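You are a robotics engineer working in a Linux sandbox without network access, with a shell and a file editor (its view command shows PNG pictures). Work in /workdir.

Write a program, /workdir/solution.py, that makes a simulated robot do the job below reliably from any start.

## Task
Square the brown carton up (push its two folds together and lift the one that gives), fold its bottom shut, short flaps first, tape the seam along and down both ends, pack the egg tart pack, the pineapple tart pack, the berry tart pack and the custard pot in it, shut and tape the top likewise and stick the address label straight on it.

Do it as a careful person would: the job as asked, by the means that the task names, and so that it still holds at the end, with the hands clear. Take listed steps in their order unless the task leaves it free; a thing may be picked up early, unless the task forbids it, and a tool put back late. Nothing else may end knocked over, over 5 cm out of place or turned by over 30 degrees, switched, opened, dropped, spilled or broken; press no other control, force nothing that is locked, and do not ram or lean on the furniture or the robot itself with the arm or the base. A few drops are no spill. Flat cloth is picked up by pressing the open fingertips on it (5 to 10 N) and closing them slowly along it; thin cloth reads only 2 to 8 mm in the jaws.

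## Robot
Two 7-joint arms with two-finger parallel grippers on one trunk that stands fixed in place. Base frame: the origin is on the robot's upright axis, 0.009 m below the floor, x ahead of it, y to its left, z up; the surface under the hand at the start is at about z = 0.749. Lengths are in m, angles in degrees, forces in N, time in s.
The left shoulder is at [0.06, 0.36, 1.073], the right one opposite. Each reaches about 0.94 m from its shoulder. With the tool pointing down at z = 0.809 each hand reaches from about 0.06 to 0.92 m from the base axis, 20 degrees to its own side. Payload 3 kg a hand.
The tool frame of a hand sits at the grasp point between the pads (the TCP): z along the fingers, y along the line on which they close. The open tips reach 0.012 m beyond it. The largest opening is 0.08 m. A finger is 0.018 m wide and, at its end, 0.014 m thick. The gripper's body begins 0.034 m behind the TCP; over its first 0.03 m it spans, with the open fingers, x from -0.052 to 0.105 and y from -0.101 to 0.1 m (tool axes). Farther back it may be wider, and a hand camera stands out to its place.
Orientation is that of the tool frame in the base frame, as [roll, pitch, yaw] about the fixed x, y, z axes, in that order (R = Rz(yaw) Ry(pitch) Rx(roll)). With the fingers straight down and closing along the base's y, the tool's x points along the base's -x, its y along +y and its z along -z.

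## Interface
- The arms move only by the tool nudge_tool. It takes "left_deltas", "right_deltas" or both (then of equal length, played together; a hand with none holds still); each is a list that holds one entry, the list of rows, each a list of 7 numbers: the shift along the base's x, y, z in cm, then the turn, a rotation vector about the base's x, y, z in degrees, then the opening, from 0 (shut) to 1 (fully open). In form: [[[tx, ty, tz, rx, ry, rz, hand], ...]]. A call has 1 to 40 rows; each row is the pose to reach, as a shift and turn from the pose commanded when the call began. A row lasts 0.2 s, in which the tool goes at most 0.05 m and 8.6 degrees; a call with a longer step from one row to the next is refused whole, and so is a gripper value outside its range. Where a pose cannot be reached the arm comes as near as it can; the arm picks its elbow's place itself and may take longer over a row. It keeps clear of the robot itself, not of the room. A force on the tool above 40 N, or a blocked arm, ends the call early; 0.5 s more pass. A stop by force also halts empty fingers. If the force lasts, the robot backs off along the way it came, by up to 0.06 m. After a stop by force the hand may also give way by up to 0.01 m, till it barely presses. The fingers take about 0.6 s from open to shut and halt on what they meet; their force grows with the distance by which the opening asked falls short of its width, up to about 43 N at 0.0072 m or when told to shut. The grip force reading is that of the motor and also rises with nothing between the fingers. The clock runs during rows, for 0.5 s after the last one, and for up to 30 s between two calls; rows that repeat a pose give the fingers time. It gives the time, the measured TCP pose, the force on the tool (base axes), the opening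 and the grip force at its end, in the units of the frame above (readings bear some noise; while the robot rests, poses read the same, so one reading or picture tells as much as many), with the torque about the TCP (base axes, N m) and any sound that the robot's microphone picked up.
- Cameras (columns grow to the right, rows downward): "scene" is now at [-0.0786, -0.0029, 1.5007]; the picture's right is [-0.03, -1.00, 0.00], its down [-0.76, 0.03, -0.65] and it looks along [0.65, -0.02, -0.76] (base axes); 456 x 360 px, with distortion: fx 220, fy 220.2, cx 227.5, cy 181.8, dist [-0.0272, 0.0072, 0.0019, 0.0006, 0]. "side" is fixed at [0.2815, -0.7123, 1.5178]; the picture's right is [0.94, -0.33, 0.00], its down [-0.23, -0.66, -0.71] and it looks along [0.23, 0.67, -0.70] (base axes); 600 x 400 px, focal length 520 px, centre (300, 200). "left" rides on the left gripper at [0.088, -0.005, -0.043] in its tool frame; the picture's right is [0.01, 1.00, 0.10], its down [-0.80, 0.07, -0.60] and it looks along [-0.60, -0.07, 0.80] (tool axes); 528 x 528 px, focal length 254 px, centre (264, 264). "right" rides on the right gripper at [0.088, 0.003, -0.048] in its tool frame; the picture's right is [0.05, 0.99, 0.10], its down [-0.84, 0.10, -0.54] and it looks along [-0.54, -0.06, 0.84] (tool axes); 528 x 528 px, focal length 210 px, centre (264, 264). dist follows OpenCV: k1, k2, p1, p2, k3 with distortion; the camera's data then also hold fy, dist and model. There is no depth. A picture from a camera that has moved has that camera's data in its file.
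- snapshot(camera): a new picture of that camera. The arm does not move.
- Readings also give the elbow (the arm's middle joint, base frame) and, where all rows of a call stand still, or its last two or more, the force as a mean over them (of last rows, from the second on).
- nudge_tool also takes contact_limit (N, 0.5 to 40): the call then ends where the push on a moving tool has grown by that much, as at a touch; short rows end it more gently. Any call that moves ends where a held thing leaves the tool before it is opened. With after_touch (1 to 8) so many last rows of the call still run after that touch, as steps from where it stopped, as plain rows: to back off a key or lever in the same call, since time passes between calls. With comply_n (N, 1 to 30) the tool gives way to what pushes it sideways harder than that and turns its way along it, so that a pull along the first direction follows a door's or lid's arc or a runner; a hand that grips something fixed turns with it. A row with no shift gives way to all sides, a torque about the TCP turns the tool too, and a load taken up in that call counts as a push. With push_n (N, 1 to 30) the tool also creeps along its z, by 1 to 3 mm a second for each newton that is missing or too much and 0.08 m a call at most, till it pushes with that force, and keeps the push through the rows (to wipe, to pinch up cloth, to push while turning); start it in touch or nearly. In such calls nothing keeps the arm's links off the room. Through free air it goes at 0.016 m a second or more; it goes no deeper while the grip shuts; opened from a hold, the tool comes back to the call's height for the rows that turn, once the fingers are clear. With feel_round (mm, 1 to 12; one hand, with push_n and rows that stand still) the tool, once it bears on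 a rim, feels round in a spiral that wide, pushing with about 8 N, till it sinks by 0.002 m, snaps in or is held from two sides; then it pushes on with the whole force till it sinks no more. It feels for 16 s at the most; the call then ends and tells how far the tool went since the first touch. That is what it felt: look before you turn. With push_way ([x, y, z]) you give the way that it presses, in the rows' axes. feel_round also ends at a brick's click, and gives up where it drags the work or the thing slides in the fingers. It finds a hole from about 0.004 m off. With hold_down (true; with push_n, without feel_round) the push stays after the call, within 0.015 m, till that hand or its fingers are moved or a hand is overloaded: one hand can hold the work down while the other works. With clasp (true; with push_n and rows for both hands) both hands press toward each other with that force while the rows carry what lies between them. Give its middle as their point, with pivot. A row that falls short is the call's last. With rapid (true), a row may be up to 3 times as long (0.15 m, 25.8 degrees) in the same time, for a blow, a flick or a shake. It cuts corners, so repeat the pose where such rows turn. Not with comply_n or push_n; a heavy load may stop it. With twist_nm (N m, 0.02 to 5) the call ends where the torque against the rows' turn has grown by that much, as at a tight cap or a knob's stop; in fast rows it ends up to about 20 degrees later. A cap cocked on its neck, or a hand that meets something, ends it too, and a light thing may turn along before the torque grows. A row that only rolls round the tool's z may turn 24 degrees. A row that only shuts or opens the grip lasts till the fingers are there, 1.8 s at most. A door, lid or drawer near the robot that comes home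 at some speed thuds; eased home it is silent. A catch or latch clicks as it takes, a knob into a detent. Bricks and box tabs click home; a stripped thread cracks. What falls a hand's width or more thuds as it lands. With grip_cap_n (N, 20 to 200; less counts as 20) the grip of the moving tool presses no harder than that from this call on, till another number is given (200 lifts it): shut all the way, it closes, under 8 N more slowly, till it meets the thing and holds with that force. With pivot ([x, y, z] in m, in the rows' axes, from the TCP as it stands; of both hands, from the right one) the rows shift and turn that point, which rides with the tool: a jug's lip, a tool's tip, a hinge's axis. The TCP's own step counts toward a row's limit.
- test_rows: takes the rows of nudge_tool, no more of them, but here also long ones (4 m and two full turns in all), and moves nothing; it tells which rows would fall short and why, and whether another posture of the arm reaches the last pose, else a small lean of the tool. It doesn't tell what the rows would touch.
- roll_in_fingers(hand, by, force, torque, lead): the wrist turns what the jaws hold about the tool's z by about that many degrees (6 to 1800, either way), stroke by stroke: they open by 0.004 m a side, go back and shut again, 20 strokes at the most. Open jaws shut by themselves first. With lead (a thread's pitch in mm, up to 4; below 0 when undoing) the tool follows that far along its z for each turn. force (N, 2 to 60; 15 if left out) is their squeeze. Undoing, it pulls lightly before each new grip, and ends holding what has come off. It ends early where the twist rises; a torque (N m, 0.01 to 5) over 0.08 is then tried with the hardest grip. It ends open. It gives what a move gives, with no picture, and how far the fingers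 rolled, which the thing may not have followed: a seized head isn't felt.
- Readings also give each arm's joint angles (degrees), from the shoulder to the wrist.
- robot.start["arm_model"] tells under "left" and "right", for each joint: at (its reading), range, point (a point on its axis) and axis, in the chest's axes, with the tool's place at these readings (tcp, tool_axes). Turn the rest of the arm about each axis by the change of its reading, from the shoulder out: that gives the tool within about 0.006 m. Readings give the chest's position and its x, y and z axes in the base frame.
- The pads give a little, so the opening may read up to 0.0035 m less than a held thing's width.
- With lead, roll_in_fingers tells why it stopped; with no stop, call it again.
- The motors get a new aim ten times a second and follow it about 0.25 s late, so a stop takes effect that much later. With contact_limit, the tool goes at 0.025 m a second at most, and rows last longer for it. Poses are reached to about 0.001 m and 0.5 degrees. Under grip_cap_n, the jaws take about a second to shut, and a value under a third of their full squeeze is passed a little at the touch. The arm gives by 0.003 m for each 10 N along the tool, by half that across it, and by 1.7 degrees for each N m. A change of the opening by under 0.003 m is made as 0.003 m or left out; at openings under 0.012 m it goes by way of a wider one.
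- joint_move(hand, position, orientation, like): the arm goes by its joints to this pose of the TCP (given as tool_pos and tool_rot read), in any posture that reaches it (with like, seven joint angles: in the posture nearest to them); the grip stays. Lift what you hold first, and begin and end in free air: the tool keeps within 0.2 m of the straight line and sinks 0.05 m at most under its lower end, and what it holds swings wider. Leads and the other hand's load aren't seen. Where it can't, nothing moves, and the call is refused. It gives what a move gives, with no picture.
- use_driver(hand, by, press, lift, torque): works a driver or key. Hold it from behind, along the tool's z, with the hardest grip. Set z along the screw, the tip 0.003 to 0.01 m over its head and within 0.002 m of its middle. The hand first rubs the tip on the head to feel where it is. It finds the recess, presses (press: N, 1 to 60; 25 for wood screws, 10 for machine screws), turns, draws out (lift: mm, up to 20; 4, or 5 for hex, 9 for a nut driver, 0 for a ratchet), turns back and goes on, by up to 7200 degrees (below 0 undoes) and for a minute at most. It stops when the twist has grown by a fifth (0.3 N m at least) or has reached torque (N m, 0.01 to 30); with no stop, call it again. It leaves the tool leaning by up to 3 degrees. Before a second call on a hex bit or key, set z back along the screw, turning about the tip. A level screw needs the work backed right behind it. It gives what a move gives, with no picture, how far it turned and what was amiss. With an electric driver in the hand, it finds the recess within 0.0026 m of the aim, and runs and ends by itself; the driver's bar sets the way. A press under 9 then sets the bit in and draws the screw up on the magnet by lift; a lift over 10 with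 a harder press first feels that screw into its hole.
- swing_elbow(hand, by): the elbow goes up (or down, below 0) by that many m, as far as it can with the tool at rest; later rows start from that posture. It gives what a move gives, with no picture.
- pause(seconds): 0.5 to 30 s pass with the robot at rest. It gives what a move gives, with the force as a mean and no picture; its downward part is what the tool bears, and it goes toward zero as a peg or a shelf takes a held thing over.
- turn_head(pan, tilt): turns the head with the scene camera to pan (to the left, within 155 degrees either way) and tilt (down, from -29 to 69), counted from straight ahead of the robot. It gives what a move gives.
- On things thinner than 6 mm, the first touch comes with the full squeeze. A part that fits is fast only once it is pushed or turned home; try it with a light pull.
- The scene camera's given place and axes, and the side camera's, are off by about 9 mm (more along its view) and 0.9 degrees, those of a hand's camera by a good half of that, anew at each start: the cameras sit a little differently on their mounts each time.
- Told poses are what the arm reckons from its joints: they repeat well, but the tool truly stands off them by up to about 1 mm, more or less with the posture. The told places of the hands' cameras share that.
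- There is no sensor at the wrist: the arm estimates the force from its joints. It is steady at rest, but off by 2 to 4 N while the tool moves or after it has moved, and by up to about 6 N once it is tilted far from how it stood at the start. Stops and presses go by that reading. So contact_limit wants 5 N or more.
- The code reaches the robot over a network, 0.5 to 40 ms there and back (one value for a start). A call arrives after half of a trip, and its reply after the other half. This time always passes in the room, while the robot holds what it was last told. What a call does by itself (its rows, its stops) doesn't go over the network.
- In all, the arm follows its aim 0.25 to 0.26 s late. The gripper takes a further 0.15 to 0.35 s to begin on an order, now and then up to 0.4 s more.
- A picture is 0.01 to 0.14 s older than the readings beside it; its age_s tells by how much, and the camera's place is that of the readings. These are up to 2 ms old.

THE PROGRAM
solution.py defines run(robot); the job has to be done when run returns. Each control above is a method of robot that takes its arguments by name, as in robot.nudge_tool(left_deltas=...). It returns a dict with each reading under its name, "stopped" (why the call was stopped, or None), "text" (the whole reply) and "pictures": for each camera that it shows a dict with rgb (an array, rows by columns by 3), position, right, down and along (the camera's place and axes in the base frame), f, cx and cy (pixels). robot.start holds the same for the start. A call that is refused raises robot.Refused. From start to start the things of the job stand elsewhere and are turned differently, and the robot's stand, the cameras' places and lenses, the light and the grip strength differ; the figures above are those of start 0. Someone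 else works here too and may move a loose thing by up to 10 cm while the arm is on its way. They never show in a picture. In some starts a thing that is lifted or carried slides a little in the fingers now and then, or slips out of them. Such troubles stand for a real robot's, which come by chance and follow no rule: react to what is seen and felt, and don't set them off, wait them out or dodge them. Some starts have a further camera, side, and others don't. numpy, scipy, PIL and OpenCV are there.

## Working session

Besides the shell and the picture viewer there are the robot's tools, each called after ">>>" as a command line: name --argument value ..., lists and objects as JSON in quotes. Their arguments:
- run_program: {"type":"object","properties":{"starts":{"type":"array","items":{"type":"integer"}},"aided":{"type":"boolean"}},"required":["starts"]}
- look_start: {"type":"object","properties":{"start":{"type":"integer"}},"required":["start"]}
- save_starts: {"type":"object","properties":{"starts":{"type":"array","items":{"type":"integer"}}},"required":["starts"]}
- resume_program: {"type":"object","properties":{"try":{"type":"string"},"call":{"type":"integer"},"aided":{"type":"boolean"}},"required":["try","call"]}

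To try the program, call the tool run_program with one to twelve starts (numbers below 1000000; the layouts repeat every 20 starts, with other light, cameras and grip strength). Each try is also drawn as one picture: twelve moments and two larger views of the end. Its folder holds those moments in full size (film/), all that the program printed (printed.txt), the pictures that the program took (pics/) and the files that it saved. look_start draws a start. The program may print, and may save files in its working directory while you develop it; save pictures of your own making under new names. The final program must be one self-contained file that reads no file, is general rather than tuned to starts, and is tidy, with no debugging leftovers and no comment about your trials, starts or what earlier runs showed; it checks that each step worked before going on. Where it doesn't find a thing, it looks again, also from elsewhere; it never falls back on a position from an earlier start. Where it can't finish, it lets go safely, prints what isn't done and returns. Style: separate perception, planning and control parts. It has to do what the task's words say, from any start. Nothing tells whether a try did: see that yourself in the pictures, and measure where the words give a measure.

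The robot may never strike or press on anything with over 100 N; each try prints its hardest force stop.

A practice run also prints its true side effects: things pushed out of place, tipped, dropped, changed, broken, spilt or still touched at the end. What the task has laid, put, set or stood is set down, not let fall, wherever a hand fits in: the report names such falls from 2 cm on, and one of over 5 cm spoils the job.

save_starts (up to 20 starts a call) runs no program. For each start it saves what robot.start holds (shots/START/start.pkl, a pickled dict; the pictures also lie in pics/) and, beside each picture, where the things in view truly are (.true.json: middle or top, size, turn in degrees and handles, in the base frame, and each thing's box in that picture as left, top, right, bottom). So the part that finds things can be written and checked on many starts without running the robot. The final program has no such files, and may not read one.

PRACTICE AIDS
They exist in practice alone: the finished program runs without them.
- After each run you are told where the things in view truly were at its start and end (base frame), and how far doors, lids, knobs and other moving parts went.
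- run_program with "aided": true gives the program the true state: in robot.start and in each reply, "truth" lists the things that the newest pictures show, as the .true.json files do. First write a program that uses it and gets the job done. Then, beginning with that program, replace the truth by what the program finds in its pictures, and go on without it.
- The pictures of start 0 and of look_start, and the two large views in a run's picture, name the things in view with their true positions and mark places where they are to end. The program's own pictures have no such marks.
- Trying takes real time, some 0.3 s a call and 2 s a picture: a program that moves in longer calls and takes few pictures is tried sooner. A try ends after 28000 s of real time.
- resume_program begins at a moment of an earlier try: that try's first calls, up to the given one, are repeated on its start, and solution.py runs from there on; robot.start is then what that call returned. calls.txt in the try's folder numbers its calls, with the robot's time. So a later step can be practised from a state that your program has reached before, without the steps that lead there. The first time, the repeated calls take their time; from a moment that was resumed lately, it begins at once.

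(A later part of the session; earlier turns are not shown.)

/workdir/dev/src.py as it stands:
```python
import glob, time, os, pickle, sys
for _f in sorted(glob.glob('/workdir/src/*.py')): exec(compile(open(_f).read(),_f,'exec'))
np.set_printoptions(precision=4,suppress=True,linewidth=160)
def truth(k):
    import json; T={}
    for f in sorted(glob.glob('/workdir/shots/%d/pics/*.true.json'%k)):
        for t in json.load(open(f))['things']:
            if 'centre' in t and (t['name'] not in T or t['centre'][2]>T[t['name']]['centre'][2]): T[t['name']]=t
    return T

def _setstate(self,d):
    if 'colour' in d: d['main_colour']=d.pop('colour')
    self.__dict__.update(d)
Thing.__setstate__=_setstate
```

```bash
cd /workdir; cat src/b_models.py; sed -n 1,110p src/e_strokes.py
```

```text
# ======================================================================================
# The things
# ======================================================================================

class Thing:
    """A thing with a frame under its middle, and measures from which its blocks follow."""
    SHIFTS, TURNS = {"x": X, "y": Y, "z": Z}, {"roll": X, "pitch": Y, "yaw": Z}
    period = 180    # the least turn after which it looks the same

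    def __init__(self, name, colour, **measures):
        self.name, self.main_colour, self.measures, self.frame = name, colour, measures, pose()

    def __getitem__(self, measure):
        return self.measures[measure]

    def blocks(self):
        half = self["length"] / 2, self["width"] / 2
        return [Block(self.frame, (-half[0], -half[1], 0), (*half, self["height"]))]

    def colour(self):
        return self.main_colour

    def coloured_blocks(self):
        return self.blocks()

    def balls(self):
        return np.vstack([block.balls() for block in self.blocks()])

    def rests(self):
        """The frames over the origin in which it can come to rest."""
        return [pose()]

    def lies(self):
        """Whether it has tipped over."""
        return self.frame[2, 2] < 0.5

    def unsettled(self):
        """The measures that may have changed since it was last seen."""
        return ()

    def but(self, frame=None, **measures):
        """A copy with another frame or other measures."""
        twin = copy.copy(self)
        twin.frame, twin.measures = self.frame if frame is None else frame, {**self.measures, **measures}
        return twin

    def varied(self, name, steps):
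        """A copy with one freedom or measure changed by so many mm or degrees."""
        if name in self.SHIFTS:
            return self.but(self.frame @ shift(self.SHIFTS[name] * steps / 1000))
        if name in self.TURNS:
            return self.but(self.frame @ turn(self.TURNS[name], steps))
        return self.but(**{name: self[name] + steps / (1000 if name in ("length", "width", "height") else 1)})

    def offset_from(self, twin):
        """How far any part of the thing lies from where a copy's frame would put it."""
        corners = np.vstack([block.corners() for block in self.blocks()])
        return norm(at(twin.frame @ inv(self.frame), corners) - corners, axis=1).max()

    def become(self, twin):
        self.frame, self.measures = twin.frame, twin.measures


class Pack(Thing):
    def __init__(self, name, colour):
        super().__init__(name, colour, length=0.111, width=0.056, height=0.034)


class Pot(Thing):
    """It is known by its lid while it stands, and by its whole shape once it has tipped over (then y points up)."""
    period = 15

    def __init__(self):
        super().__init__("custard pot", "blue", width=0.056)

    def __getitem__(self, measure):
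        return self.measures["width"]    # it is as tall as it is wide

    def rests(self):
        return [pose(), shift(0, self["height"] / 2, self["width"] / 2) @ turn(X, 90)]

    def blocks(self, bottom=0.0, inset=0.0):
        radius = self["width"] / 2 - inset
        return [Block(self.frame, (-radius, -radius, bottom), (radius, radius, self["height"] - inset), drum=True)]

    def lid(self):
        return self.blocks(self["height"] - 0.006)[0]

    def colour(self):
        return "blue or cream or pale or white" if self.lies() else "blue"

    def coloured_blocks(self):
        return self.blocks(inset=0.002) if self.lies() else [self.lid()]

    def varied(self, name, steps):
        on_its_side = {"y": "z", "z": "y", "yaw": "pitch", "pitch": "yaw"}
        return super().varied(on_its_side.get(name, name) if self.lies() else name, steps)

    def offset_from(self, twin):
        return apart(self.lid().frame, self.but(twin.frame).lid().frame)[0]


class Gun(Thing):
    """The tape gun on its side, x toward the roller that presses the tape on."""
    period = 360
    MIDDLE, ROLLER = 0.029, np.array([0.141, -0.05, 0.029])

    def __init__(self):
        super().__init__("tape gun", "red to orange", width=0.022)

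    def blocks(self):
        return [Block(self.frame, (-0.151, -0.0285, 0.016), (-0.025, -0.0075, 0.041)),
                Block(self.frame, (-0.0172, -0.044, 0.006), (0.0908, 0.064, 0.055), drum=True),
                Block(self.frame, (0.022, -0.005, 0), (0.052, 0.025, 0.058), drum=True),
                Block(self.frame, (0.08, -0.0625, 0), (0.154, -0.02, 0.055))]

    def coloured_blocks(self):
        return self.blocks()[:2]


class Label(Thing):
    """x points from its free end toward the feeder."""
    FEEDER_HEIGHT = 0.075

    def __init__(self):
        super().__init__("address label", "white", length=0.115, width=0.077, height=0.0002)

    def feeder(self):
        return Block(self.frame, (-0.034, -0.06, -self.FEEDER_HEIGHT), (0.086, 0.06, 0))


class Blank(Thing):
    """The carton while it lies flat, x toward the fold that gives: the one far from the slots in its upper layer."""
    FOLD = 0.2
    SLOTS = np.array([[(x, y, 0.01) for y in (-0.11, -0.09, -0.07, 0.07, 0.09, 0.11)] for x in np.arange(-0.046, -0.032, 0.001)])

    def __init__(self):
        super().__init__("flat carton", "brown")

    def blocks(self, bottom=0.0):
        return [Block(self.frame, (-0.196, -0.131, bottom), (0.199, 0.131, 0.0115)),
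                Block(self.frame, (-self.FOLD, -0.05, bottom), (self.FOLD, 0.05, 0.0115))]

    def coloured_blocks(self):
        return self.blocks(0.006)


class Carton(Thing):
    """The opened carton, x along its seams.

    `tip` is its turn about x: 0 upright, -90 with its top toward +y, -180 bottom up. `skew` is how far it is
    out of square. The flaps are named by their end and side; 0 is in line with the wall, 90 is shut.
    """
    HALF = np.array([0.1237, 0.0837])
    BOARD, WALL, FLAP = 0.004, 0.101, 0.08
    SIDES = {"+x": 0, "+y": 90, "-x": 180, "-y": 270}

    def __init__(self):
        flaps = {end + side: 0 for end in ("bottom", "top") for side in self.SIDES}
        super().__init__("carton", "brown", tip=-90, skew=0, **flaps)

    def _boards(self, middle):
        boards = []
        for side, angle in self.SIDES.items():
            short = side[1] == "x"
            way = turn(Z, angle)[:3, 0] * (self.HALF[int(not short)] - self.BOARD / 2)
            skew = turn(Z, self["skew"])
            wall = middle @ (shift(way) @ skew if short else shift(at(skew, way))) @ turn(Z, angle)
            corner = np.array([self.BOARD / 2, self.HALF[int(short)] - self.BOARD, self.WALL / 2])
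            boards.append(Block(wall, -corner, corner))
            for end, over in (("top", 0), ("bottom", 180)):
                hinge = wall @ turn(X, over) @ shift(0, 0, corner[2] - short * self.BOARD) @ turn(Y, -self[end + side])
                half = corner[0], corner[1] - short * 0.003
                boards.append(Block(hinge, (-half[0], -half[1], 0), (*half, self.FLAP)))
        return boards

    def middle(self):
        """The frame in the middle between its walls, z toward its top."""
        tipped = turn(X, self["tip"])
        return self.frame @ shift(0, 0, -min(board.corners()[:, 2].min() for board in self._boards(tipped))) @ tipped

    def blocks(self):
        return self._boards(self.middle())

    def unsettled(self):
        return ("skew",) if self["tip"] == -90 or abs(self["skew"]) > 1.5 else ()

    def bent(self, end, **angles):
        """A copy with the short (x) or long (y) flaps at an end bent to an angle."""
        return self.but(**{end + sign + axis: angle for axis, angle in angles.items() for sign in "+-"})

    def stands_open(self):
        return self["tip"] == -360 and self["top+y"] < 80

    def upper_end(self):
        return "bottom" if self["tip"] == -180 else "top"

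    def deck(self):
        """The level frame in the middle of its upper face, flaps shut."""
        rise = (self.WALL + self.BOARD) / 2 if self["tip"] % 180 == 0 else self.HALF[1]
        return pose(self.middle()[:3, 3] + rise * Z, self.frame[:3, :3])

    def seam_end(self, end):
        """The level frame at an end (-1 or 1) of the upper seam, x outward."""
        return self.deck() @ turn(Z, 90 - 90 * end) @ shift(self.HALF[0], 0, 0)


class World:
    """What is known of the table and the things on it."""

    def __init__(self):
        self.goods = [Pack("egg tart pack", "yellow"), Pack("pineapple tart pack", "lime"),
                      Pack("berry tart pack", "pink"), Pot()]
        self.carton, self.gun, self.label = Blank(), Gun(), Label()
        self.table, self.feeder, self.height = None, None, 0.745
        # Until the table has been seen, the arms keep well above it.
        self.fixed = [Block(pose(), (0.2, -1, 0), (1.3, 1, 0.84)), Block(pose(), (0.78, -1, 0), (1.3, 1, 1.02))]
        self.packed, self.held = [], {}    # held: {hand: (thing, the tool's pose in the thing's frame)}

    def loose(self):
        """The things on the table that a hand can set elsewhere."""
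        away = self.packed + [thing for thing, _ in self.held.values()]
        return [thing for thing in [self.gun] + self.goods if thing not in away]

    def blocks(self, but_for=None):
        things = self.loose() + [self.carton] if self.table else []
        return [block for thing in things if thing is not but_for for block in thing.blocks()]

    def obstacles(self, but_for=None):
        return self.fixed + self.blocks(but_for)

    def hiding(self, thing):
        """The blocks that may stand between a camera and a thing."""
        return [block for other in self.goods + [self.gun, self.carton] if other.main_colour != thing.main_colour
                for block in other.blocks()]

    def lose(self, hand):
        """What a hand held has left it, and should lie about under it."""
        thing, _ = self.held.pop(hand)
        thing.frame = flat(*thing.frame[:2, 3], self.height, yaw_of(thing.frame))

    def load(self, hand, but_for=None):
        """What a hand holds, as balls in its tool frame."""
        thing, grip = self.held.get(hand, (but_for, None))
        if thing is but_for:
            return NO_BALLS
        return thing.but(inv(grip)).balls()


# ======================================================================================
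# Planning: the strokes of the hands
#
# A stage is {hand: pose}; a hand that it doesn't name waits. A stroke is {section: stages}.
# ======================================================================================

END = {"left": -1, "right": 1}    # at which end of the carton's x axis each hand works
PACKING_LEAN = 11                 # a hand that leans away from its camera by this much fits into the carton


def tips(place, pointing, camera_side):
    """The tool's pose with its fingertips at a place."""
    return aim(np.array(place, float), pointing, camera_side) @ shift(0, 0, -TIP)


def both(pose_at_end, *arguments):
    return {hand: pose_at_end(end, *arguments) for hand, end in END.items()}


def solo(hand, poses):
    return [{hand: frame} for frame in poses]


def moved(stage, motion):
    return {hand: motion @ frame for hand, frame in stage.items()}


def up(height):
    return shift(0, 0, height)


def whole(stroke):
    return [stage for section in stroke.values() for stage in section]


def squaring(blank, press=0.005):
    """One hand bears against the -x fold; the other lifts the +x fold and bends the creases past square."""
    holder, lifter = HANDS if blank.frame[1, 0] < 0 else HANDS[::-1]

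    def on_folds(angle, gap=0.0):
        swell = np.interp(angle, (0, 90), (0, 0.004))
        gap += swell + np.interp(angle, (15, 40), (-0.008, 0))
        slide, lean = 0.16 * (1 - cos(min(angle, 80))), np.interp(angle, (40, 75, 100), (3, 32, 46))
        radius = 0.16 - np.interp(angle, (90, 103, 140), (0, press, 0))
        low = shift(slide - blank.FOLD - gap, 0, np.interp(lean, (3, 32, 46), (0.003, 0.016, 0.031)))
        high = shift(0.04 + slide + gap + radius * cos(angle), 0, 0.004 + swell + radius * sin(angle))
        return {holder: blank.frame @ low @ turn(Y, -lean) @ tips((-FINGER_HALF, 0, 0), -Z, -X),
                lifter: blank.frame @ high @ turn(Y, np.interp(angle, (10, 90), (-3, -45)))
                @ tips((FINGER_HALF, 0, -0.007), -Z, X)}

    beside, along = on_folds(2, 0.015), blank.frame[:3, 0]
    back = [up(0.003 + press) @ on_folds(angle)[lifter] for angle in (125, 110, 95, 80)]
    return {"near": [moved(beside, up(0.11)), moved(beside, up(0.02)), beside],
            "lift": [on_folds(angle) for angle in (2, 9, 15, 20, 30)],
            "raise": [on_folds(angle) for angle in (45, 60, 70, 80, 85, 90, 95, 100, 103)],
            "make way": solo(holder, [shift(way) @ on_folds(103)[holder]
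                                      for way in (0.01 * Z - 0.015 * along, 0.2 * Z - 0.14 * along)]),
            "bend": solo(lifter, [on_folds(angle)[lifter] for angle in (110, 120, 129)]),
            "bend home": solo(lifter, [on_folds(140)[lifter]]),
            "leave": solo(lifter, back + [shift(0.03 * along + 0.05 * Z) @ back[-1]])}


def carry_path(carton, goal, lift):
    """The carton on its way to another place and side."""
    steps = max(1, round(abs(goal["tip"] - carton["tip"]) / 10), round(apart(carton.frame, goal.frame)[1] / 10))
    return [carton.but(up(lift) @ blend(carton.frame, goal.frame, part), tip=carton["tip"] * (1 - part) + goal["tip"] * part)
            for part in np.linspace(0, 1, steps + 1)] + [goal]


def along_with(stage, carton, path):
    return [moved(stage, later.middle() @ inv(carton.middle())) for later in path]


def clasping(carton, goal, squeeze=0.005):
    """Both hands press on the end walls and carry the carton.

    They point down, unless flaps stand in their way or they are to roll it by a quarter turn. Where level hands
    would come too low, they slope; then they find no friction, and only shove the carton over the table.
    """
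    def on_wall(end, gap):
        wall = carton.deck() @ shift(end * (carton.HALF[0] + gap), 0, 0)
        if goal["tip"] != carton["tip"]:
            hold = shift(0, -0.02 if carton["tip"] % 180 else -0.04, -0.04) @ turn(X, 45)
        elif carton["tip"] % 180 == 0 and carton[carton.upper_end() + "+y"] < 80:
            hold = up(-0.03)
        else:
            return wall @ tips((0, 0, -0.03), -Z - 0.05 * end * X, end * X) @ shift(FINGER_HALF, 0, 0)
        return wall @ hold @ tips(ORIGIN, -end * X * cos(slope) - Z * sin(slope), Z) @ shift(-FINGER_HALF, 0, 0)

    slope, lift = (30, 0) if carton.stands_open() else (8, 0.018 if carton["tip"] % 360 else 0.008)
    near = [moved(both(on_wall, 0.035), up(0.07)), both(on_wall, 0.015), both(on_wall, 0.006)]
    carry = along_with(both(on_wall, -squeeze), carton, carry_path(carton, goal, lift))
    off = [along_with(both(on_wall, gap), carton, [goal])[0] for gap in (0.015, 0.035)]
    return {"near": near, "squeeze": [both(on_wall, -squeeze)], "carry": carry[:-1], "lower": carry[-1:],
            "leave": [off[0], moved(off[1], up(0.07))]}


def tipping_path(carton, goal):
    """The lying carton is raised until it hangs with its lower edge in place, and then tipped over that edge."""
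    def on_edge(frame, angle):
        rise = (carton.WALL + carton.BOARD) / 2
        return carton.but(frame @ shift(0, carton.HALF[1] * sin(angle) + rise * (1 - cos(angle)), 0), tip=-270 - angle)

    towed = goal.frame @ inv(on_edge(pose(), 90).frame)
    return ([on_edge(up(0.004) @ blend(carton.frame, towed, part), 4 + 36 * part) for part in np.linspace(0, 1, 5)]
            + [on_edge(up(0.001) @ towed, angle) for angle in range(50, 91, 10)])


def tipping(carton, goal):
    """The right hand takes the lying carton by its upper long flap and tips it onto its bottom."""
```

```bash
cd /workdir; cat src/f_control.py
```

```text
# ======================================================================================
# Control
# ======================================================================================

ROW_TIME, MOST_ROWS = 0.2, 40


class Arms:
    """Both arms: poses in, robot calls out."""

    def __init__(self, robot, world):
        self.robot, self.world, self.reading = robot, world, robot.start
        self.aim = {hand: self.pose(hand) for hand in HANDS}
        self.opening = {hand: min(self.width(hand), WIDEST) for hand in HANDS}

    def pose(self, hand):
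        rotation = Rotation.from_euler("xyz", self.reading[hand + "_tool_rot"], degrees=True)
        return pose(self.reading[hand + "_tool_pos"], rotation.as_matrix())

    def force(self, hand):
        return np.array(self.reading[hand + "_wrist_force"])

    def width(self, hand):
        return self.reading[hand + "_gripper_width"]

    def holds(self, hand):
        """Whether something thicker than a sheet is pressed between the fingers."""
        return self.width(hand) > 0.012 and self.reading[hand + "_grip_force"] > 2

    def heard(self, sound):
        return sound in self.reading.get("heard", "")

    def joints(self):
        return {hand: np.array(self.reading[hand + "_joint angles"]) for hand in HANDS}

    def balls(self, but_for=None):
        return {hand: hand_balls(self.width(hand), self.world.load(hand, but_for)) for hand in HANDS}

    def _call(self, control, **arguments):
        self.reading = getattr(self.robot, control)(**arguments)
        for hand, (thing, grip) in list(self.world.held.items()):
            thing.frame = self.pose(hand) @ inv(grip)
            if hand + " hand): the held thing left" in (self.reading["stopped"] or ""):
                self.world.lose(hand)

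    def _play(self, rows, **options):
        """Send rows of poses ({hand: poses}). False if the robot stopped on the way."""
        for first in range(0, max(map(len, rows.values())), MOST_ROWS):
            part = {hand: poses[first:first + MOST_ROWS] for hand, poses in rows.items()}
            deltas = {hand + "_deltas": [[[*map(float, (row[:3, 3] - self.aim[hand][:3, 3]) * 100),
                                           *map(float, rotation_between(self.aim[hand], row)),
                                           float(np.clip(self.opening[hand] / WIDEST, 0, 1))] for row in poses]]
                      for hand, poses in part.items()}
            self._call("nudge_tool", **deltas, **options)
            if self.reading["stopped"] or any("out of reach" in key for key in self.reading):
                self.aim.update({hand: self.pose(hand) for hand in part})
                return False
            self.aim.update({hand: poses[-1] for hand, poses in part.items()})
        return True

    def try_move(self, stages, speed=0.15, turning=35, settle=0, **options):
        """Go through stages in straight lines. False if stopped on the way."""
        now = {hand: self.aim[hand] for stage in stages for hand in stage}
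        rows = subdivide([now] + stages, speed * ROW_TIME, turning * ROW_TIME)
        return self._play({hand: poses[1:] + poses[-1:] * settle for hand, poses in rows.items()}, **options)

    def move(self, stages, speed=0.15, **options):
        if not self.try_move(stages, speed, **options):
            raise Trouble("a move was cut short (%s)" % (self.reading["stopped"] or "out of reach"))

    def touch(self, stage, limit=6):
        """Go slowly toward a stage. True if something was met before it."""
        return not self.try_move([stage], 0.012, contact_limit=limit)

    def feel_way(self, stages):
        """Go slowly through stages that are low enough to meet a thing that has been moved there."""
        self.move(stages, 0.025, settle=2, contact_limit=12)

    def withdraw(self, hand, length=0.06):
        return self.try_move([{hand: up(0.01) @ self.aim[hand] @ up(-length)}], 0.06)

    def grip(self, openings, **options):
        if not options and all(self.opening[hand] == opening for hand, opening in openings.items()):
            return
        self.opening.update(openings)
        self._play({hand: [self.aim[hand]] * 2 for hand in openings}, **options)

    def wait(self, seconds):
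        self._call("pause", seconds=seconds)

    def plan(self, stages, alone=False):
        return plan_stroke(stages, self.joints(), self.balls(but_for=self.world.label), self.world.obstacles(), alone)

    def _routes(self, goals, caution):
        """Routes for a list of (hand, posture), one arm after the other, or None."""
        joints, balls, routes = self.joints(), self.balls(), []
        least_gap = min(0.1 * caution, arms_gap(joints, balls), arms_gap({**joints, **dict(goals)}, balls)) - 0.005
        for hand, goal in goals:
            start, joints[hand] = joints[hand], goal
            other_arm = body_balls(OTHER[hand], joints[OTHER[hand]], balls[OTHER[hand]])
            route = (arms_gap(joints, balls) > least_gap
                     and plan_route(hand, start, goal, balls[hand], other_arm, self.world.obstacles(), caution))
            if not route:
                return None
            routes.append((hand, route))
        return routes

    def travel(self, goals):
        """Bring arms to postures ({hand: joints}) through free air; the one that is in the other's way goes first."""
        orders = sorted(itertools.permutations(goals.items()),
                        key=lambda order: -arms_gap({**self.joints(), **dict(order[:1])}, self.balls()))
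        orders += [((OTHER[order[0][0]], PARKED), *order) for order in orders]
        routes = next(filter(None, (self._routes(order, caution) for caution in (1, 0.5) for order in orders)), None)
        if routes is None:
            raise Trouble("no free way for the arm")
        for hand, route in routes:
            for via in route:
                for leg in short_legs(hand, self.joints()[hand], via):
                    if abs(leg - self.joints()[hand]).max() > 2:
                        self._joint_move(hand, leg)

    def _joint_move(self, hand, joints):
        target = tool_pose(hand, joints)
        angles = Rotation.from_matrix(target[:3, :3]).as_euler("xyz", degrees=True)
        try:
            self._call("joint_move", hand=hand, position=target[:3, 3].tolist(), orientation=angles.tolist(),
                       like=joints.tolist())
        except self.robot.Refused:
            if abs(joints - self.joints()[hand]).max() < 20:
                return self.move([{hand: target}])
            self._joint_move(hand, (joints + self.joints()[hand]) / 2)
            return self._joint_move(hand, joints)
        self.aim[hand] = self.pose(hand) if self.reading["stopped"] else target
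        if self.reading["stopped"]:
            raise Trouble("the arm was stopped (%s)" % self.reading["stopped"])

    def reach(self, stages):
        """Go to each hand's first pose in the stages, in a posture from which the rest can be followed.

        A hand that has no part in them is parked.
        """
        goals, cost = self.plan(stages)
        if cost > 1:
            raise Trouble("the work is out of the arms' reach")
        self.travel({**AT_REST, **goals})

    def park(self, *hands):
        self.travel({hand: PARKED for hand in hands or HANDS})


class Eyes:
    """Takes the cameras where they see the things, and keeps the world up to date."""

    def __init__(self, arms, world):
        self.arms, self.world, self.corrections = arms, world, {}

    def views(self, cameras):
        arms, views = self.arms, []
        arms.wait(0.5)
        bodies = {hand: np.column_stack(body_balls(hand, arms.joints()[hand], hand_balls(arms.width(hand)))) for hand in HANDS}
        for camera in cameras:
            blocks = hand_blocks(arms.pose(camera), arms.width(camera)) if camera in HANDS else []
            balls = np.vstack([body[:9] if hand == camera else body for hand, body in bodies.items()])
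            views.append(View(camera, arms.robot.snapshot(camera=camera)["pictures"][camera], blocks, balls))
            if self.corrections:
                views[-1].correct(*self.corrections[camera])
        return views

    def survey(self):
        """See the whole table, learn how the cameras sit, and find all things."""
        self.arms.park()
        self.arms.robot.turn_head(pan=-3, tilt=50)
        for twist in (0, 25, -25):
            views = self.views(["scene"])
            for hand in HANDS:
                for frame in survey_poses(hand, twist):
                    self.arms.reach([{hand: frame}])
                    views += self.views([hand])
            mounts, spots = calibrate(views)
            for camera, mount in mounts.items():
                self.corrections[camera] = mount, white_balance([view for view in views if view.camera == camera])
            for view in views:
                view.correct(*self.corrections[view.camera])
            missing = take_stock(self.world, views, spots)
            if not missing:
                return
        raise Trouble("not to be seen: " + ", ".join(missing))

    def look_at(self, place, twist=0, height=0.27):
        """Pictures of a place from the head and from the empty hands."""
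        stage = {}
        for hand in sorted(HANDS, key=lambda hand: norm(SHOULDER[hand] - place)):
            if hand not in self.world.held:
                for bearing in (117 + twist, 150, 180, 210):
                    frame = viewpoint(place, -END[hand] * bearing, height)
                    goals, cost = self.arms.plan([{**stage, hand: frame}], alone=not stage)
                    if (cost < 0.6 and path_clearance([frame], hand_balls(WIDEST), self.world.obstacles()) > 0.04
                            and arms_gap({**AT_REST, **goals}, self.arms.balls()) > 0.04):
                        stage[hand] = frame
                        break
        if stage:
            self.arms.reach([stage])
            self.arms.grip(dict.fromkeys(stage, WIDEST))
        return self.views([*stage, "scene"])

    def locate(self, *forms, freedoms=PLACE):
        """Measure where a thing is, and give the one of its possible forms that it has.

        If it has gone from its place, seek it on the whole table, also from other sides and further off.
        """
        thing = forms[0]
        for twist, height in ((0, 0.27), (35, 0.33), (-25, 0.36)):
            top = max(block.corners()[:, 2].max() for block in thing.blocks())
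            views = self.look_at(np.append(thing.frame[:2, 3], (self.world.height + top) / 2), twist, height)
            searches = [(freedoms, False, SURE_FIT), (freedoms, True, GOOD_FIT)][len(forms) > 1:]
            if twist and thing in self.world.loose():
                searches.append((freedoms + TILT, True, GOOD_FIT))
            for *search, wanted in searches:
                scores = [recognise(self.world, form, views, *search) for form in forms]
                if max(scores) >= wanted:
                    return forms[np.argmax(scores)]
        raise Trouble("the %s is not to be seen" % thing.name)

    def still_there(self, thing, cameras, **tolerances):
        """Whether the cameras, as they stand, see a thing in its known place."""
        return is_in_place(self.world, thing, self.views(cameras), **tolerances)

    def check_loose_things(self):
        views = self.views(CAMERAS)
        for thing in self.world.loose():
            if not is_in_place(self.world, thing, views, SURE_FIT, 0.004):
                self.locate(thing)

    def measure_tape(self):
        """How much of the carton's upper seam is taped, and how far the tape goes down each end."""
        carton = self.world.carton
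        self.arms.reach([both(lambda end: viewpoint(carton.seam_end(end)[:3, 3], yaw_of(carton.seam_end(end)), 0.16))])
        self.arms.grip(dict.fromkeys(HANDS, WIDEST))
        views = self.views(HANDS)
        if not recognise(self.world, carton, views):
            raise Trouble("the carton is not as it should be after taping")
        edges = [carton.seam_end(end) for end in (-1, 1)]
        return (sum(taped_length(views, edge @ turn(Z, 180), carton.HALF[0]) for edge in edges),
                [taped_length(views, edge @ turn(Y, 90), 0.05) for edge in edges])

    def measure_hold(self, hand):
        """See whether a held pack or pot has slid in the fingers, and if so, note how it is held now."""
        thing, _ = self.world.held[hand]
        squeezed = thing.but(width=self.arms.width(hand) + 0.001) if isinstance(thing, Pack) else thing
        twin, score = fit(squeezed, self.views([hand]), ("x", "y") + TILT)
        if score > GOOD_FIT and twin.offset_from(thing) > 0.006:
            self.world.held[hand] = thing, inv(twin.frame) @ self.arms.pose(hand)
```

```bash
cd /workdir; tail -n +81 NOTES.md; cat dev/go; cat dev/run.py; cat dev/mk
```

```text
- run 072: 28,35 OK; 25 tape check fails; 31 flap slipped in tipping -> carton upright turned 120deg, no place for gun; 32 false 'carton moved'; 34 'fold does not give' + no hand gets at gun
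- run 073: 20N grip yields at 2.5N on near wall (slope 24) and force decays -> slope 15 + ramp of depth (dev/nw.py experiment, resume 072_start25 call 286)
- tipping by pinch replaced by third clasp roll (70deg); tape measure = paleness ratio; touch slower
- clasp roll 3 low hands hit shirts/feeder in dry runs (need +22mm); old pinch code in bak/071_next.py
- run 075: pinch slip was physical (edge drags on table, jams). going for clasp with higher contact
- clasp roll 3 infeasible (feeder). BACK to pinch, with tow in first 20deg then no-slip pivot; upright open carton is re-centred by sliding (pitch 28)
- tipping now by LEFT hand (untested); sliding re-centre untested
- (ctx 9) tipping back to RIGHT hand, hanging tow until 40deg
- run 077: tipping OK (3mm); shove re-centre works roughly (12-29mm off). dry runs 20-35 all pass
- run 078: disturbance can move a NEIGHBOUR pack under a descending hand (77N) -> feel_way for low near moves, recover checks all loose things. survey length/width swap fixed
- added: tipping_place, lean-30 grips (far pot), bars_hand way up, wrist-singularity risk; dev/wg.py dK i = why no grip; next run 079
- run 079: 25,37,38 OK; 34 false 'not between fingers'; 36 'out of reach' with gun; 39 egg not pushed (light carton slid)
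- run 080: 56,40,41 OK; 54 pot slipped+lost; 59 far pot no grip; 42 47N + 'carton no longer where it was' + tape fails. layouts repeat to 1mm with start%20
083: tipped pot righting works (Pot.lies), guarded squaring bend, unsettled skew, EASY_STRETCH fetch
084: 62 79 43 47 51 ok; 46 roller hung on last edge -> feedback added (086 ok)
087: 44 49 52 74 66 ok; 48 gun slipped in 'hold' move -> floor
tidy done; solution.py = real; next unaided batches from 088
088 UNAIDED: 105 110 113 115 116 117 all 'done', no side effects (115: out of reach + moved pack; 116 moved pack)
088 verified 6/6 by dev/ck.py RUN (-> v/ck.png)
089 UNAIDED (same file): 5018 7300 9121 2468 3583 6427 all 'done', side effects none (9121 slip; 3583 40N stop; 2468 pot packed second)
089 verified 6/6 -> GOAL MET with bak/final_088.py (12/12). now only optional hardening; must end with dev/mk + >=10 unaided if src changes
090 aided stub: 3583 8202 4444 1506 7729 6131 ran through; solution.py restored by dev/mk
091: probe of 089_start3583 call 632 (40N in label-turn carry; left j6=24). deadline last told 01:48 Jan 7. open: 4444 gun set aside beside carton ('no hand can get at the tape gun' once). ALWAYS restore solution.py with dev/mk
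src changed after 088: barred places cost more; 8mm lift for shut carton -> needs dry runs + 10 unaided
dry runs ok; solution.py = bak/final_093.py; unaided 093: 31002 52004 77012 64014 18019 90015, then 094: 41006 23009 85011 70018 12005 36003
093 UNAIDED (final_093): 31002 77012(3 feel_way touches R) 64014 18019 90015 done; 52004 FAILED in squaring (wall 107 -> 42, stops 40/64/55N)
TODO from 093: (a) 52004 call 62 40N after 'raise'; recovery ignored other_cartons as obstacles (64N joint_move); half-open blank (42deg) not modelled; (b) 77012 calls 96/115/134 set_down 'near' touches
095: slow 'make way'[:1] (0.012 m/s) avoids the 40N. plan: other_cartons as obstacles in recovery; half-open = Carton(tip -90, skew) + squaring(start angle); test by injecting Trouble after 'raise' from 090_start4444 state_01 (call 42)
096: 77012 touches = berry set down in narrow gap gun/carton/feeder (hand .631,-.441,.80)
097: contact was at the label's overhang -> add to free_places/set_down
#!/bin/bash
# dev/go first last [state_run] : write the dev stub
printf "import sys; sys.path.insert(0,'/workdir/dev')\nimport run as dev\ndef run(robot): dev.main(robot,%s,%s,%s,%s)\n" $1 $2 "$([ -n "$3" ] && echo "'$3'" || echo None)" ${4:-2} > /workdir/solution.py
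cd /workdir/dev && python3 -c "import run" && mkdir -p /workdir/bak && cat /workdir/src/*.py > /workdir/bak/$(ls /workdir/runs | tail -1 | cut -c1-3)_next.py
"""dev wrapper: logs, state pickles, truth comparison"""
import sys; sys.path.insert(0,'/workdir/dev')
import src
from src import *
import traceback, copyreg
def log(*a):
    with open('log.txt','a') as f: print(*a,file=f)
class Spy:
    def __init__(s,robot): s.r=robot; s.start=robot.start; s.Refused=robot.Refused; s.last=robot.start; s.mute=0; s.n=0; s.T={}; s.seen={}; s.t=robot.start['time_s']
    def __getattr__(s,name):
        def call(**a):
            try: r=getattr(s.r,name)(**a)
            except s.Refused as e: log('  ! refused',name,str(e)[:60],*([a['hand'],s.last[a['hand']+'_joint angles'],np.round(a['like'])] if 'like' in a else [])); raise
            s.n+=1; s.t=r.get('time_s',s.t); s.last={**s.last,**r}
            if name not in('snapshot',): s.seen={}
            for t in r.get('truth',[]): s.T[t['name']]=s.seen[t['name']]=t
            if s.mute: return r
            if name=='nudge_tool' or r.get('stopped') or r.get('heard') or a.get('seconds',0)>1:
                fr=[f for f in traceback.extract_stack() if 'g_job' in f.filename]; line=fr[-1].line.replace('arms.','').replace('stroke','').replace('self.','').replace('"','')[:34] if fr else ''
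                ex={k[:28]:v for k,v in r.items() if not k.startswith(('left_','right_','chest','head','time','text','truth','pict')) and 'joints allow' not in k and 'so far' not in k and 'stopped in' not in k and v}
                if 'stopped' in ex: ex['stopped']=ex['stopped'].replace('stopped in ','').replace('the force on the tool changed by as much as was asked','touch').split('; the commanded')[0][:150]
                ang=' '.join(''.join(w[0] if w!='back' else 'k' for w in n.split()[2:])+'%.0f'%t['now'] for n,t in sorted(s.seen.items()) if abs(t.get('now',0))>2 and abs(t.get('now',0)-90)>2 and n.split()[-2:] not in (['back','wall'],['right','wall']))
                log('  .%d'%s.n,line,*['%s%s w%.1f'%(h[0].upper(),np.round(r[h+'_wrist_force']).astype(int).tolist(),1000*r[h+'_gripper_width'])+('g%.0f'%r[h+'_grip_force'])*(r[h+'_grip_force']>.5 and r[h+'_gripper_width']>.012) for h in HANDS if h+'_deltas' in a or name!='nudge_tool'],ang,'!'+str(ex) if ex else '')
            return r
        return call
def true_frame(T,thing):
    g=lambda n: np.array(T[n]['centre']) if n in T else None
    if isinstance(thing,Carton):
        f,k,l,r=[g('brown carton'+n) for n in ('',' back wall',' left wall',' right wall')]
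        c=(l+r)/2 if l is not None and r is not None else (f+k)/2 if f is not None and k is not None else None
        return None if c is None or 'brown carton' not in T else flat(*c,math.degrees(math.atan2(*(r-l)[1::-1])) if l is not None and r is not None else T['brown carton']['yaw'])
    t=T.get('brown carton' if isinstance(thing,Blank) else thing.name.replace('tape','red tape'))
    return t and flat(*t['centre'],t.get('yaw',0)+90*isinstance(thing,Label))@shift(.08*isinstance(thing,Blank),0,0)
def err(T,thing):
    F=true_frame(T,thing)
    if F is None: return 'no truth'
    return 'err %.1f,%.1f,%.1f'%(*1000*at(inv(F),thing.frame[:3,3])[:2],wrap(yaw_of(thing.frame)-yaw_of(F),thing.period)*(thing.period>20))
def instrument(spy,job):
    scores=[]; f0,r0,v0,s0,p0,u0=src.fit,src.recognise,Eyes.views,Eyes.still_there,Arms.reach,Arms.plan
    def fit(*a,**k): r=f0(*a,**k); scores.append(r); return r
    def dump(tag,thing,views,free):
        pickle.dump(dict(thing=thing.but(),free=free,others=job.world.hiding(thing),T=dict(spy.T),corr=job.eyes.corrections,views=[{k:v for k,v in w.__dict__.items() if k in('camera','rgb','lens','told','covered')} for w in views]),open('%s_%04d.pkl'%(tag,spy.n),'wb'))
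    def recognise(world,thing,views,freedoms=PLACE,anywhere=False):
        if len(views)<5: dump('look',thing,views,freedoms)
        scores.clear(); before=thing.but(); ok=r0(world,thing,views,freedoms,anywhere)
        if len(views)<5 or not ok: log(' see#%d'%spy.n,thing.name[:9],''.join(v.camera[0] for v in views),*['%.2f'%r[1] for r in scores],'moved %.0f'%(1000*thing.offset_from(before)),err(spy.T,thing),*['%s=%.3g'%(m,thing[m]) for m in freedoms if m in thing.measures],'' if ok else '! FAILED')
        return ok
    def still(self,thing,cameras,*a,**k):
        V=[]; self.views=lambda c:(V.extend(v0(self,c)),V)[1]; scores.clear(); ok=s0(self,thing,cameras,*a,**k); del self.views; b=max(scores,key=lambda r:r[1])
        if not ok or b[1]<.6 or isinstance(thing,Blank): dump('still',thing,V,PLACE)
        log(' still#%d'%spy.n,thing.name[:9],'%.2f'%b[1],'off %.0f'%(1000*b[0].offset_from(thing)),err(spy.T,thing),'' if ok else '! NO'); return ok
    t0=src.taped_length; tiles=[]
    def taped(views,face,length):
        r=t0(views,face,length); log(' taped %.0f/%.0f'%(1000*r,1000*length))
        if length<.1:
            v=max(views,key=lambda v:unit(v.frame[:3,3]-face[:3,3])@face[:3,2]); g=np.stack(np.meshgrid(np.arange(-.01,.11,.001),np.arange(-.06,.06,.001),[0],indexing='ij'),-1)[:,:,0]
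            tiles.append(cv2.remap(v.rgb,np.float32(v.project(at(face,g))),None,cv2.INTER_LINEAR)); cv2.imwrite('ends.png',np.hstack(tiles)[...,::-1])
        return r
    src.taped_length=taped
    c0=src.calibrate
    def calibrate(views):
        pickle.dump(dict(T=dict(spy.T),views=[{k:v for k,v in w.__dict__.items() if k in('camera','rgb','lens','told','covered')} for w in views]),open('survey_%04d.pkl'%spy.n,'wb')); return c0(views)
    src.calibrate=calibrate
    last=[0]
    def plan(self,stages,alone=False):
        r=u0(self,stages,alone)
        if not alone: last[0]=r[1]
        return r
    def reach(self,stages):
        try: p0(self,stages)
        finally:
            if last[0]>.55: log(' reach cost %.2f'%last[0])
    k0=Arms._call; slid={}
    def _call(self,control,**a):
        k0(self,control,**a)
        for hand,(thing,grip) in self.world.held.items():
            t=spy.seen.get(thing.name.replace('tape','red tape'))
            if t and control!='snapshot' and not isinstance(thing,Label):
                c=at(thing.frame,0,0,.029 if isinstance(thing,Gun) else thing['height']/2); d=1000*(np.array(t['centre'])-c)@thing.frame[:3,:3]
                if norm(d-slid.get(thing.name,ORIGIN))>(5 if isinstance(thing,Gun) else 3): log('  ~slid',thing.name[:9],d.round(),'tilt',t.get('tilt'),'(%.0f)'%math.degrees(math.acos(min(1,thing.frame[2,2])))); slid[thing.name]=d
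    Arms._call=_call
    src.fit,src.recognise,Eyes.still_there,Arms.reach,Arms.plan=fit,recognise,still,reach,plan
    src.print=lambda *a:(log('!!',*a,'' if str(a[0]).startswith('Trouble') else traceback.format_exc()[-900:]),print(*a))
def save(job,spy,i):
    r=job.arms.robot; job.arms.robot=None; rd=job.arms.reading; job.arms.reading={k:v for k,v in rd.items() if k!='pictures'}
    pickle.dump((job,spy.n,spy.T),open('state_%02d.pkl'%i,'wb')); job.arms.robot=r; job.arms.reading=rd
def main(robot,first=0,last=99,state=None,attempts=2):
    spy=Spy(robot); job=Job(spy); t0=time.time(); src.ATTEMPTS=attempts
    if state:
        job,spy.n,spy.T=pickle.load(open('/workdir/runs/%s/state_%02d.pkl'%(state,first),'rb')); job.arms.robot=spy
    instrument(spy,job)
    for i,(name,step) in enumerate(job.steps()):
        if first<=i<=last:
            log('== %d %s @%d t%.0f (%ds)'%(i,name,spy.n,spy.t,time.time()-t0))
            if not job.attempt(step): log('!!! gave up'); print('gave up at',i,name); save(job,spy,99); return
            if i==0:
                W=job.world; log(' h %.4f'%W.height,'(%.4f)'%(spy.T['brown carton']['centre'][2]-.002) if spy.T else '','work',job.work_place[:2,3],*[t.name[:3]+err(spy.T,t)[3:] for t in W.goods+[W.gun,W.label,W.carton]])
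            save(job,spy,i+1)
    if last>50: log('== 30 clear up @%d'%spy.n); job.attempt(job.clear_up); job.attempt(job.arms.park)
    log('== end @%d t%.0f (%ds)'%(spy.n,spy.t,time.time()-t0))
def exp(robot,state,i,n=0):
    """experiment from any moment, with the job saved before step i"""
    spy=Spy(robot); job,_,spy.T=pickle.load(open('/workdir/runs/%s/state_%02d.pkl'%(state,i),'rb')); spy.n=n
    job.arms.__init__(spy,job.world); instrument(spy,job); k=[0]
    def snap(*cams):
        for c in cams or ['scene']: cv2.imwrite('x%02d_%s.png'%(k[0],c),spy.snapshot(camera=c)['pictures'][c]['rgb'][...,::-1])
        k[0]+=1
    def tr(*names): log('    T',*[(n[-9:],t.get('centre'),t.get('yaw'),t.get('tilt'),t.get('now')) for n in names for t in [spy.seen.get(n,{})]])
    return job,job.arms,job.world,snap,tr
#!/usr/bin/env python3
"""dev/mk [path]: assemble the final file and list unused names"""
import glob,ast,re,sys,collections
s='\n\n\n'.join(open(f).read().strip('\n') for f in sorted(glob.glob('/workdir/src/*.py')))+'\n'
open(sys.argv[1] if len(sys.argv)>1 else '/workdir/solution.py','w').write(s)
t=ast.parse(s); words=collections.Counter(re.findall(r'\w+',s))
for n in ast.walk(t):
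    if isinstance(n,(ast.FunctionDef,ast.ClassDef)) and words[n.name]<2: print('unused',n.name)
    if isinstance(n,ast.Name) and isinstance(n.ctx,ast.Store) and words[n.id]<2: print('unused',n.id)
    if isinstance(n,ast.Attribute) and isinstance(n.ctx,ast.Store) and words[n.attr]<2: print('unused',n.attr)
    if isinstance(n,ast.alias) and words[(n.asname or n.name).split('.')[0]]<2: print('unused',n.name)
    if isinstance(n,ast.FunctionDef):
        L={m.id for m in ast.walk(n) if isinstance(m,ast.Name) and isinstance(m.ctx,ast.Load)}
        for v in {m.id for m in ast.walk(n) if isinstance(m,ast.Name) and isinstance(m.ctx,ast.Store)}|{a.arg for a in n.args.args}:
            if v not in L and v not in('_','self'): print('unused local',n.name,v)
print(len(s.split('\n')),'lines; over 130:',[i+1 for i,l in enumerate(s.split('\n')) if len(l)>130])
```

```bash
cd /workdir; cmp solution.py bak/final_093.py && echo same; grep -n "def free_places" -A48 src/e_ways.py src/e_strokes.py src/d_planning.py | cut -d- -f3- | head -70; grep -n "class Claim" -A25 src/*.py | cut -d- -f3-
```

```text
same
src/e_ways.py:68:def free_places(world, thing, needed, wanted):
    """Frames for a held thing on the bare table, outside the claim that is needed; best outside the wanted one, and near."""
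    spots = TABLE_GRID[::2, ::2].reshape(-1, 3) + world.height * Z
    spots, rated = spots[(spots[:, 0] > 0.3) & (spots[:, 0] < 0.9)], []
    for rest, turning in ways_to_rest(thing, dict(world.held.values())[thing]):
        turned = thing.but(rest)
        centres, radii = turned.balls()[:, :3], turned.balls()[:, 3]
        level = world.height + (centres[:, 2] + radii).max() + 0.012
        cells = spots[world.table.distance(spots[:, None] + centres[centres[:, 2] - radii < 0.01] - 0.3 * Z).max(1) < -0.02]
        balls = cells[:, None] + centres, radii
        leeway, elbow_room = needed.room_below(level, *balls), clearance(*balls, world.obstacles(thing)[1:])
        unwanted = (wanted.room_below(level, *balls) < 0.015) + 2 * wanted.bars_hand(turned, cells)
        stretch = stretch_to(cells)
        costs = (norm(cells - thing.frame[:3, 3], axis=1) + turning / 900 + unwanted
                 + 0.7 * shortfall(elbow_room, 0.05) + 2 * shortfall(leeway, 0.025) + 0.3 * (cells[:, 0] > 0.82)
                 + shortfall(stretch - 0.3, 0.15) + shortfall(EASY_STRETCH - stretch, 0.04))
        free = (leeway > 0.01) & (elbow_room > 0.012) & ~needed.bars_hand(turned, cells)
        rated += [(cost, shift(cell) @ rest) for cost, cell in zip(costs[free], cells[free])]
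    return [frame for _, frame in sorted(rated, key=lambda option: option[0])]


def hands_with(opening, load=NO_BALLS):
    return {"left": hand_balls(opening), "right": hand_balls(opening, load)}


def difficulty(stroke, tool_balls, obstacles, cartons=()):
    """How hard a stroke is to reach, and to keep clear of the obstacles on the table (under 1 is feasible)."""
    tightness = shortfall(room_in(swept(stroke, tool_balls, cartons), obstacles[1:]), 0.02)
    return tightness if tightness >= 1 else max(tightness, plan_stroke(whole(stroke), AT_REST, tool_balls, obstacles)[1])


def shutting_work(frame):
    """The strokes that need most reach and room while the carton stands in a frame: (stroke, tool balls, cartons)."""
    with_gun = hands_with(0.03, Gun().but(inv(GUN_GRIP)).balls())
    taped = Carton().but(frame, tip=-180).bent("bottom", x=90, y=90)
    upright = taped.but(tip=-360).bent("top", y=-60)
    rolls = {"first": clasping(taped.but(tip=-90), taped)["leave"], "second": clasping(taped, taped.but(tip=-270))["near"]}
    return [(rolls, hands_with(0.04), []), (taping(taped), with_gun, [taped]), (taping(upright), with_gun, []),
            (splaying(upright), hands_with(0.06), [upright]), (folding_longs(upright, -62, True), hands_with(0.02), [])]


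def turning_work(lying_frame, frame):
    """The same for rolling it, when it lies on its side in another frame."""
    tube = Carton().but(lying_frame)
    taped = tube.but(frame, tip=-180).bent("bottom", x=90, y=90)
    return [(clasping(start, goal), hands_with(0.04), carry_path(start, goal, 0)[::3])
            for start, goal in ((tube, tube.but(frame, tip=-180)), (taped, taped.but(lying_frame, tip=-270)))]


src/e_ways.py:27:class Claim:
    """The space that coming work takes: balls that it sweeps, and the carton wherever it comes to stand."""

    def __init__(self, balls=NO_BALLS, cartons=()):
        self.balls, self.blocks = balls, [block for carton in cartons for block in carton.blocks()]

    def bars_hand(self, thing, offsets):
        """Whether the carton would keep a hand from taking the thing, were that shifted by these offsets."""
        if not self.blocks:
            return np.zeros(len(offsets), bool)
        balls = hand_balls(opening_for(thing), WRIST_BALLS)
        hands = [np.vstack([carry_balls(up(height) @ thing.frame @ grip, balls) for height in (0, 0.07)])
                 for grip in list(filter(fit_for_packing, grips(thing)[:8])) or grips(thing)[:1]]
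        cramped = [clearance(offsets[:, None] + hand[:, :3], hand[:, 3], self.blocks) < 0.011 for hand in hands]
        return np.all(cramped, axis=0) | (stretch_to(offsets + thing.frame[:3, 3]) > EASY_STRETCH)

    def covers(self, thing):
        return room_in(self.balls, thing.blocks()) < 0.003 or self.bars_hand(thing, ORIGIN[None])[0]

    def room_below(self, level, centres, radii):
        """How far groups of balls lie, seen from above, from what is swept under a level."""
        free = np.ones(TABLE_GRID.shape[:2], bool)
        free[-1, -1] = False
        for x, y, _, radius in self.balls[self.balls[:, 2] - self.balls[:, 3] < level]:
            free &= np.hypot(TABLE_GRID[..., 0] - x, TABLE_GRID[..., 1] - y) > radius
        cells = np.moveaxis(centres - TABLE_GRID[0, 0], -1, 0)[:2] / CELL
```

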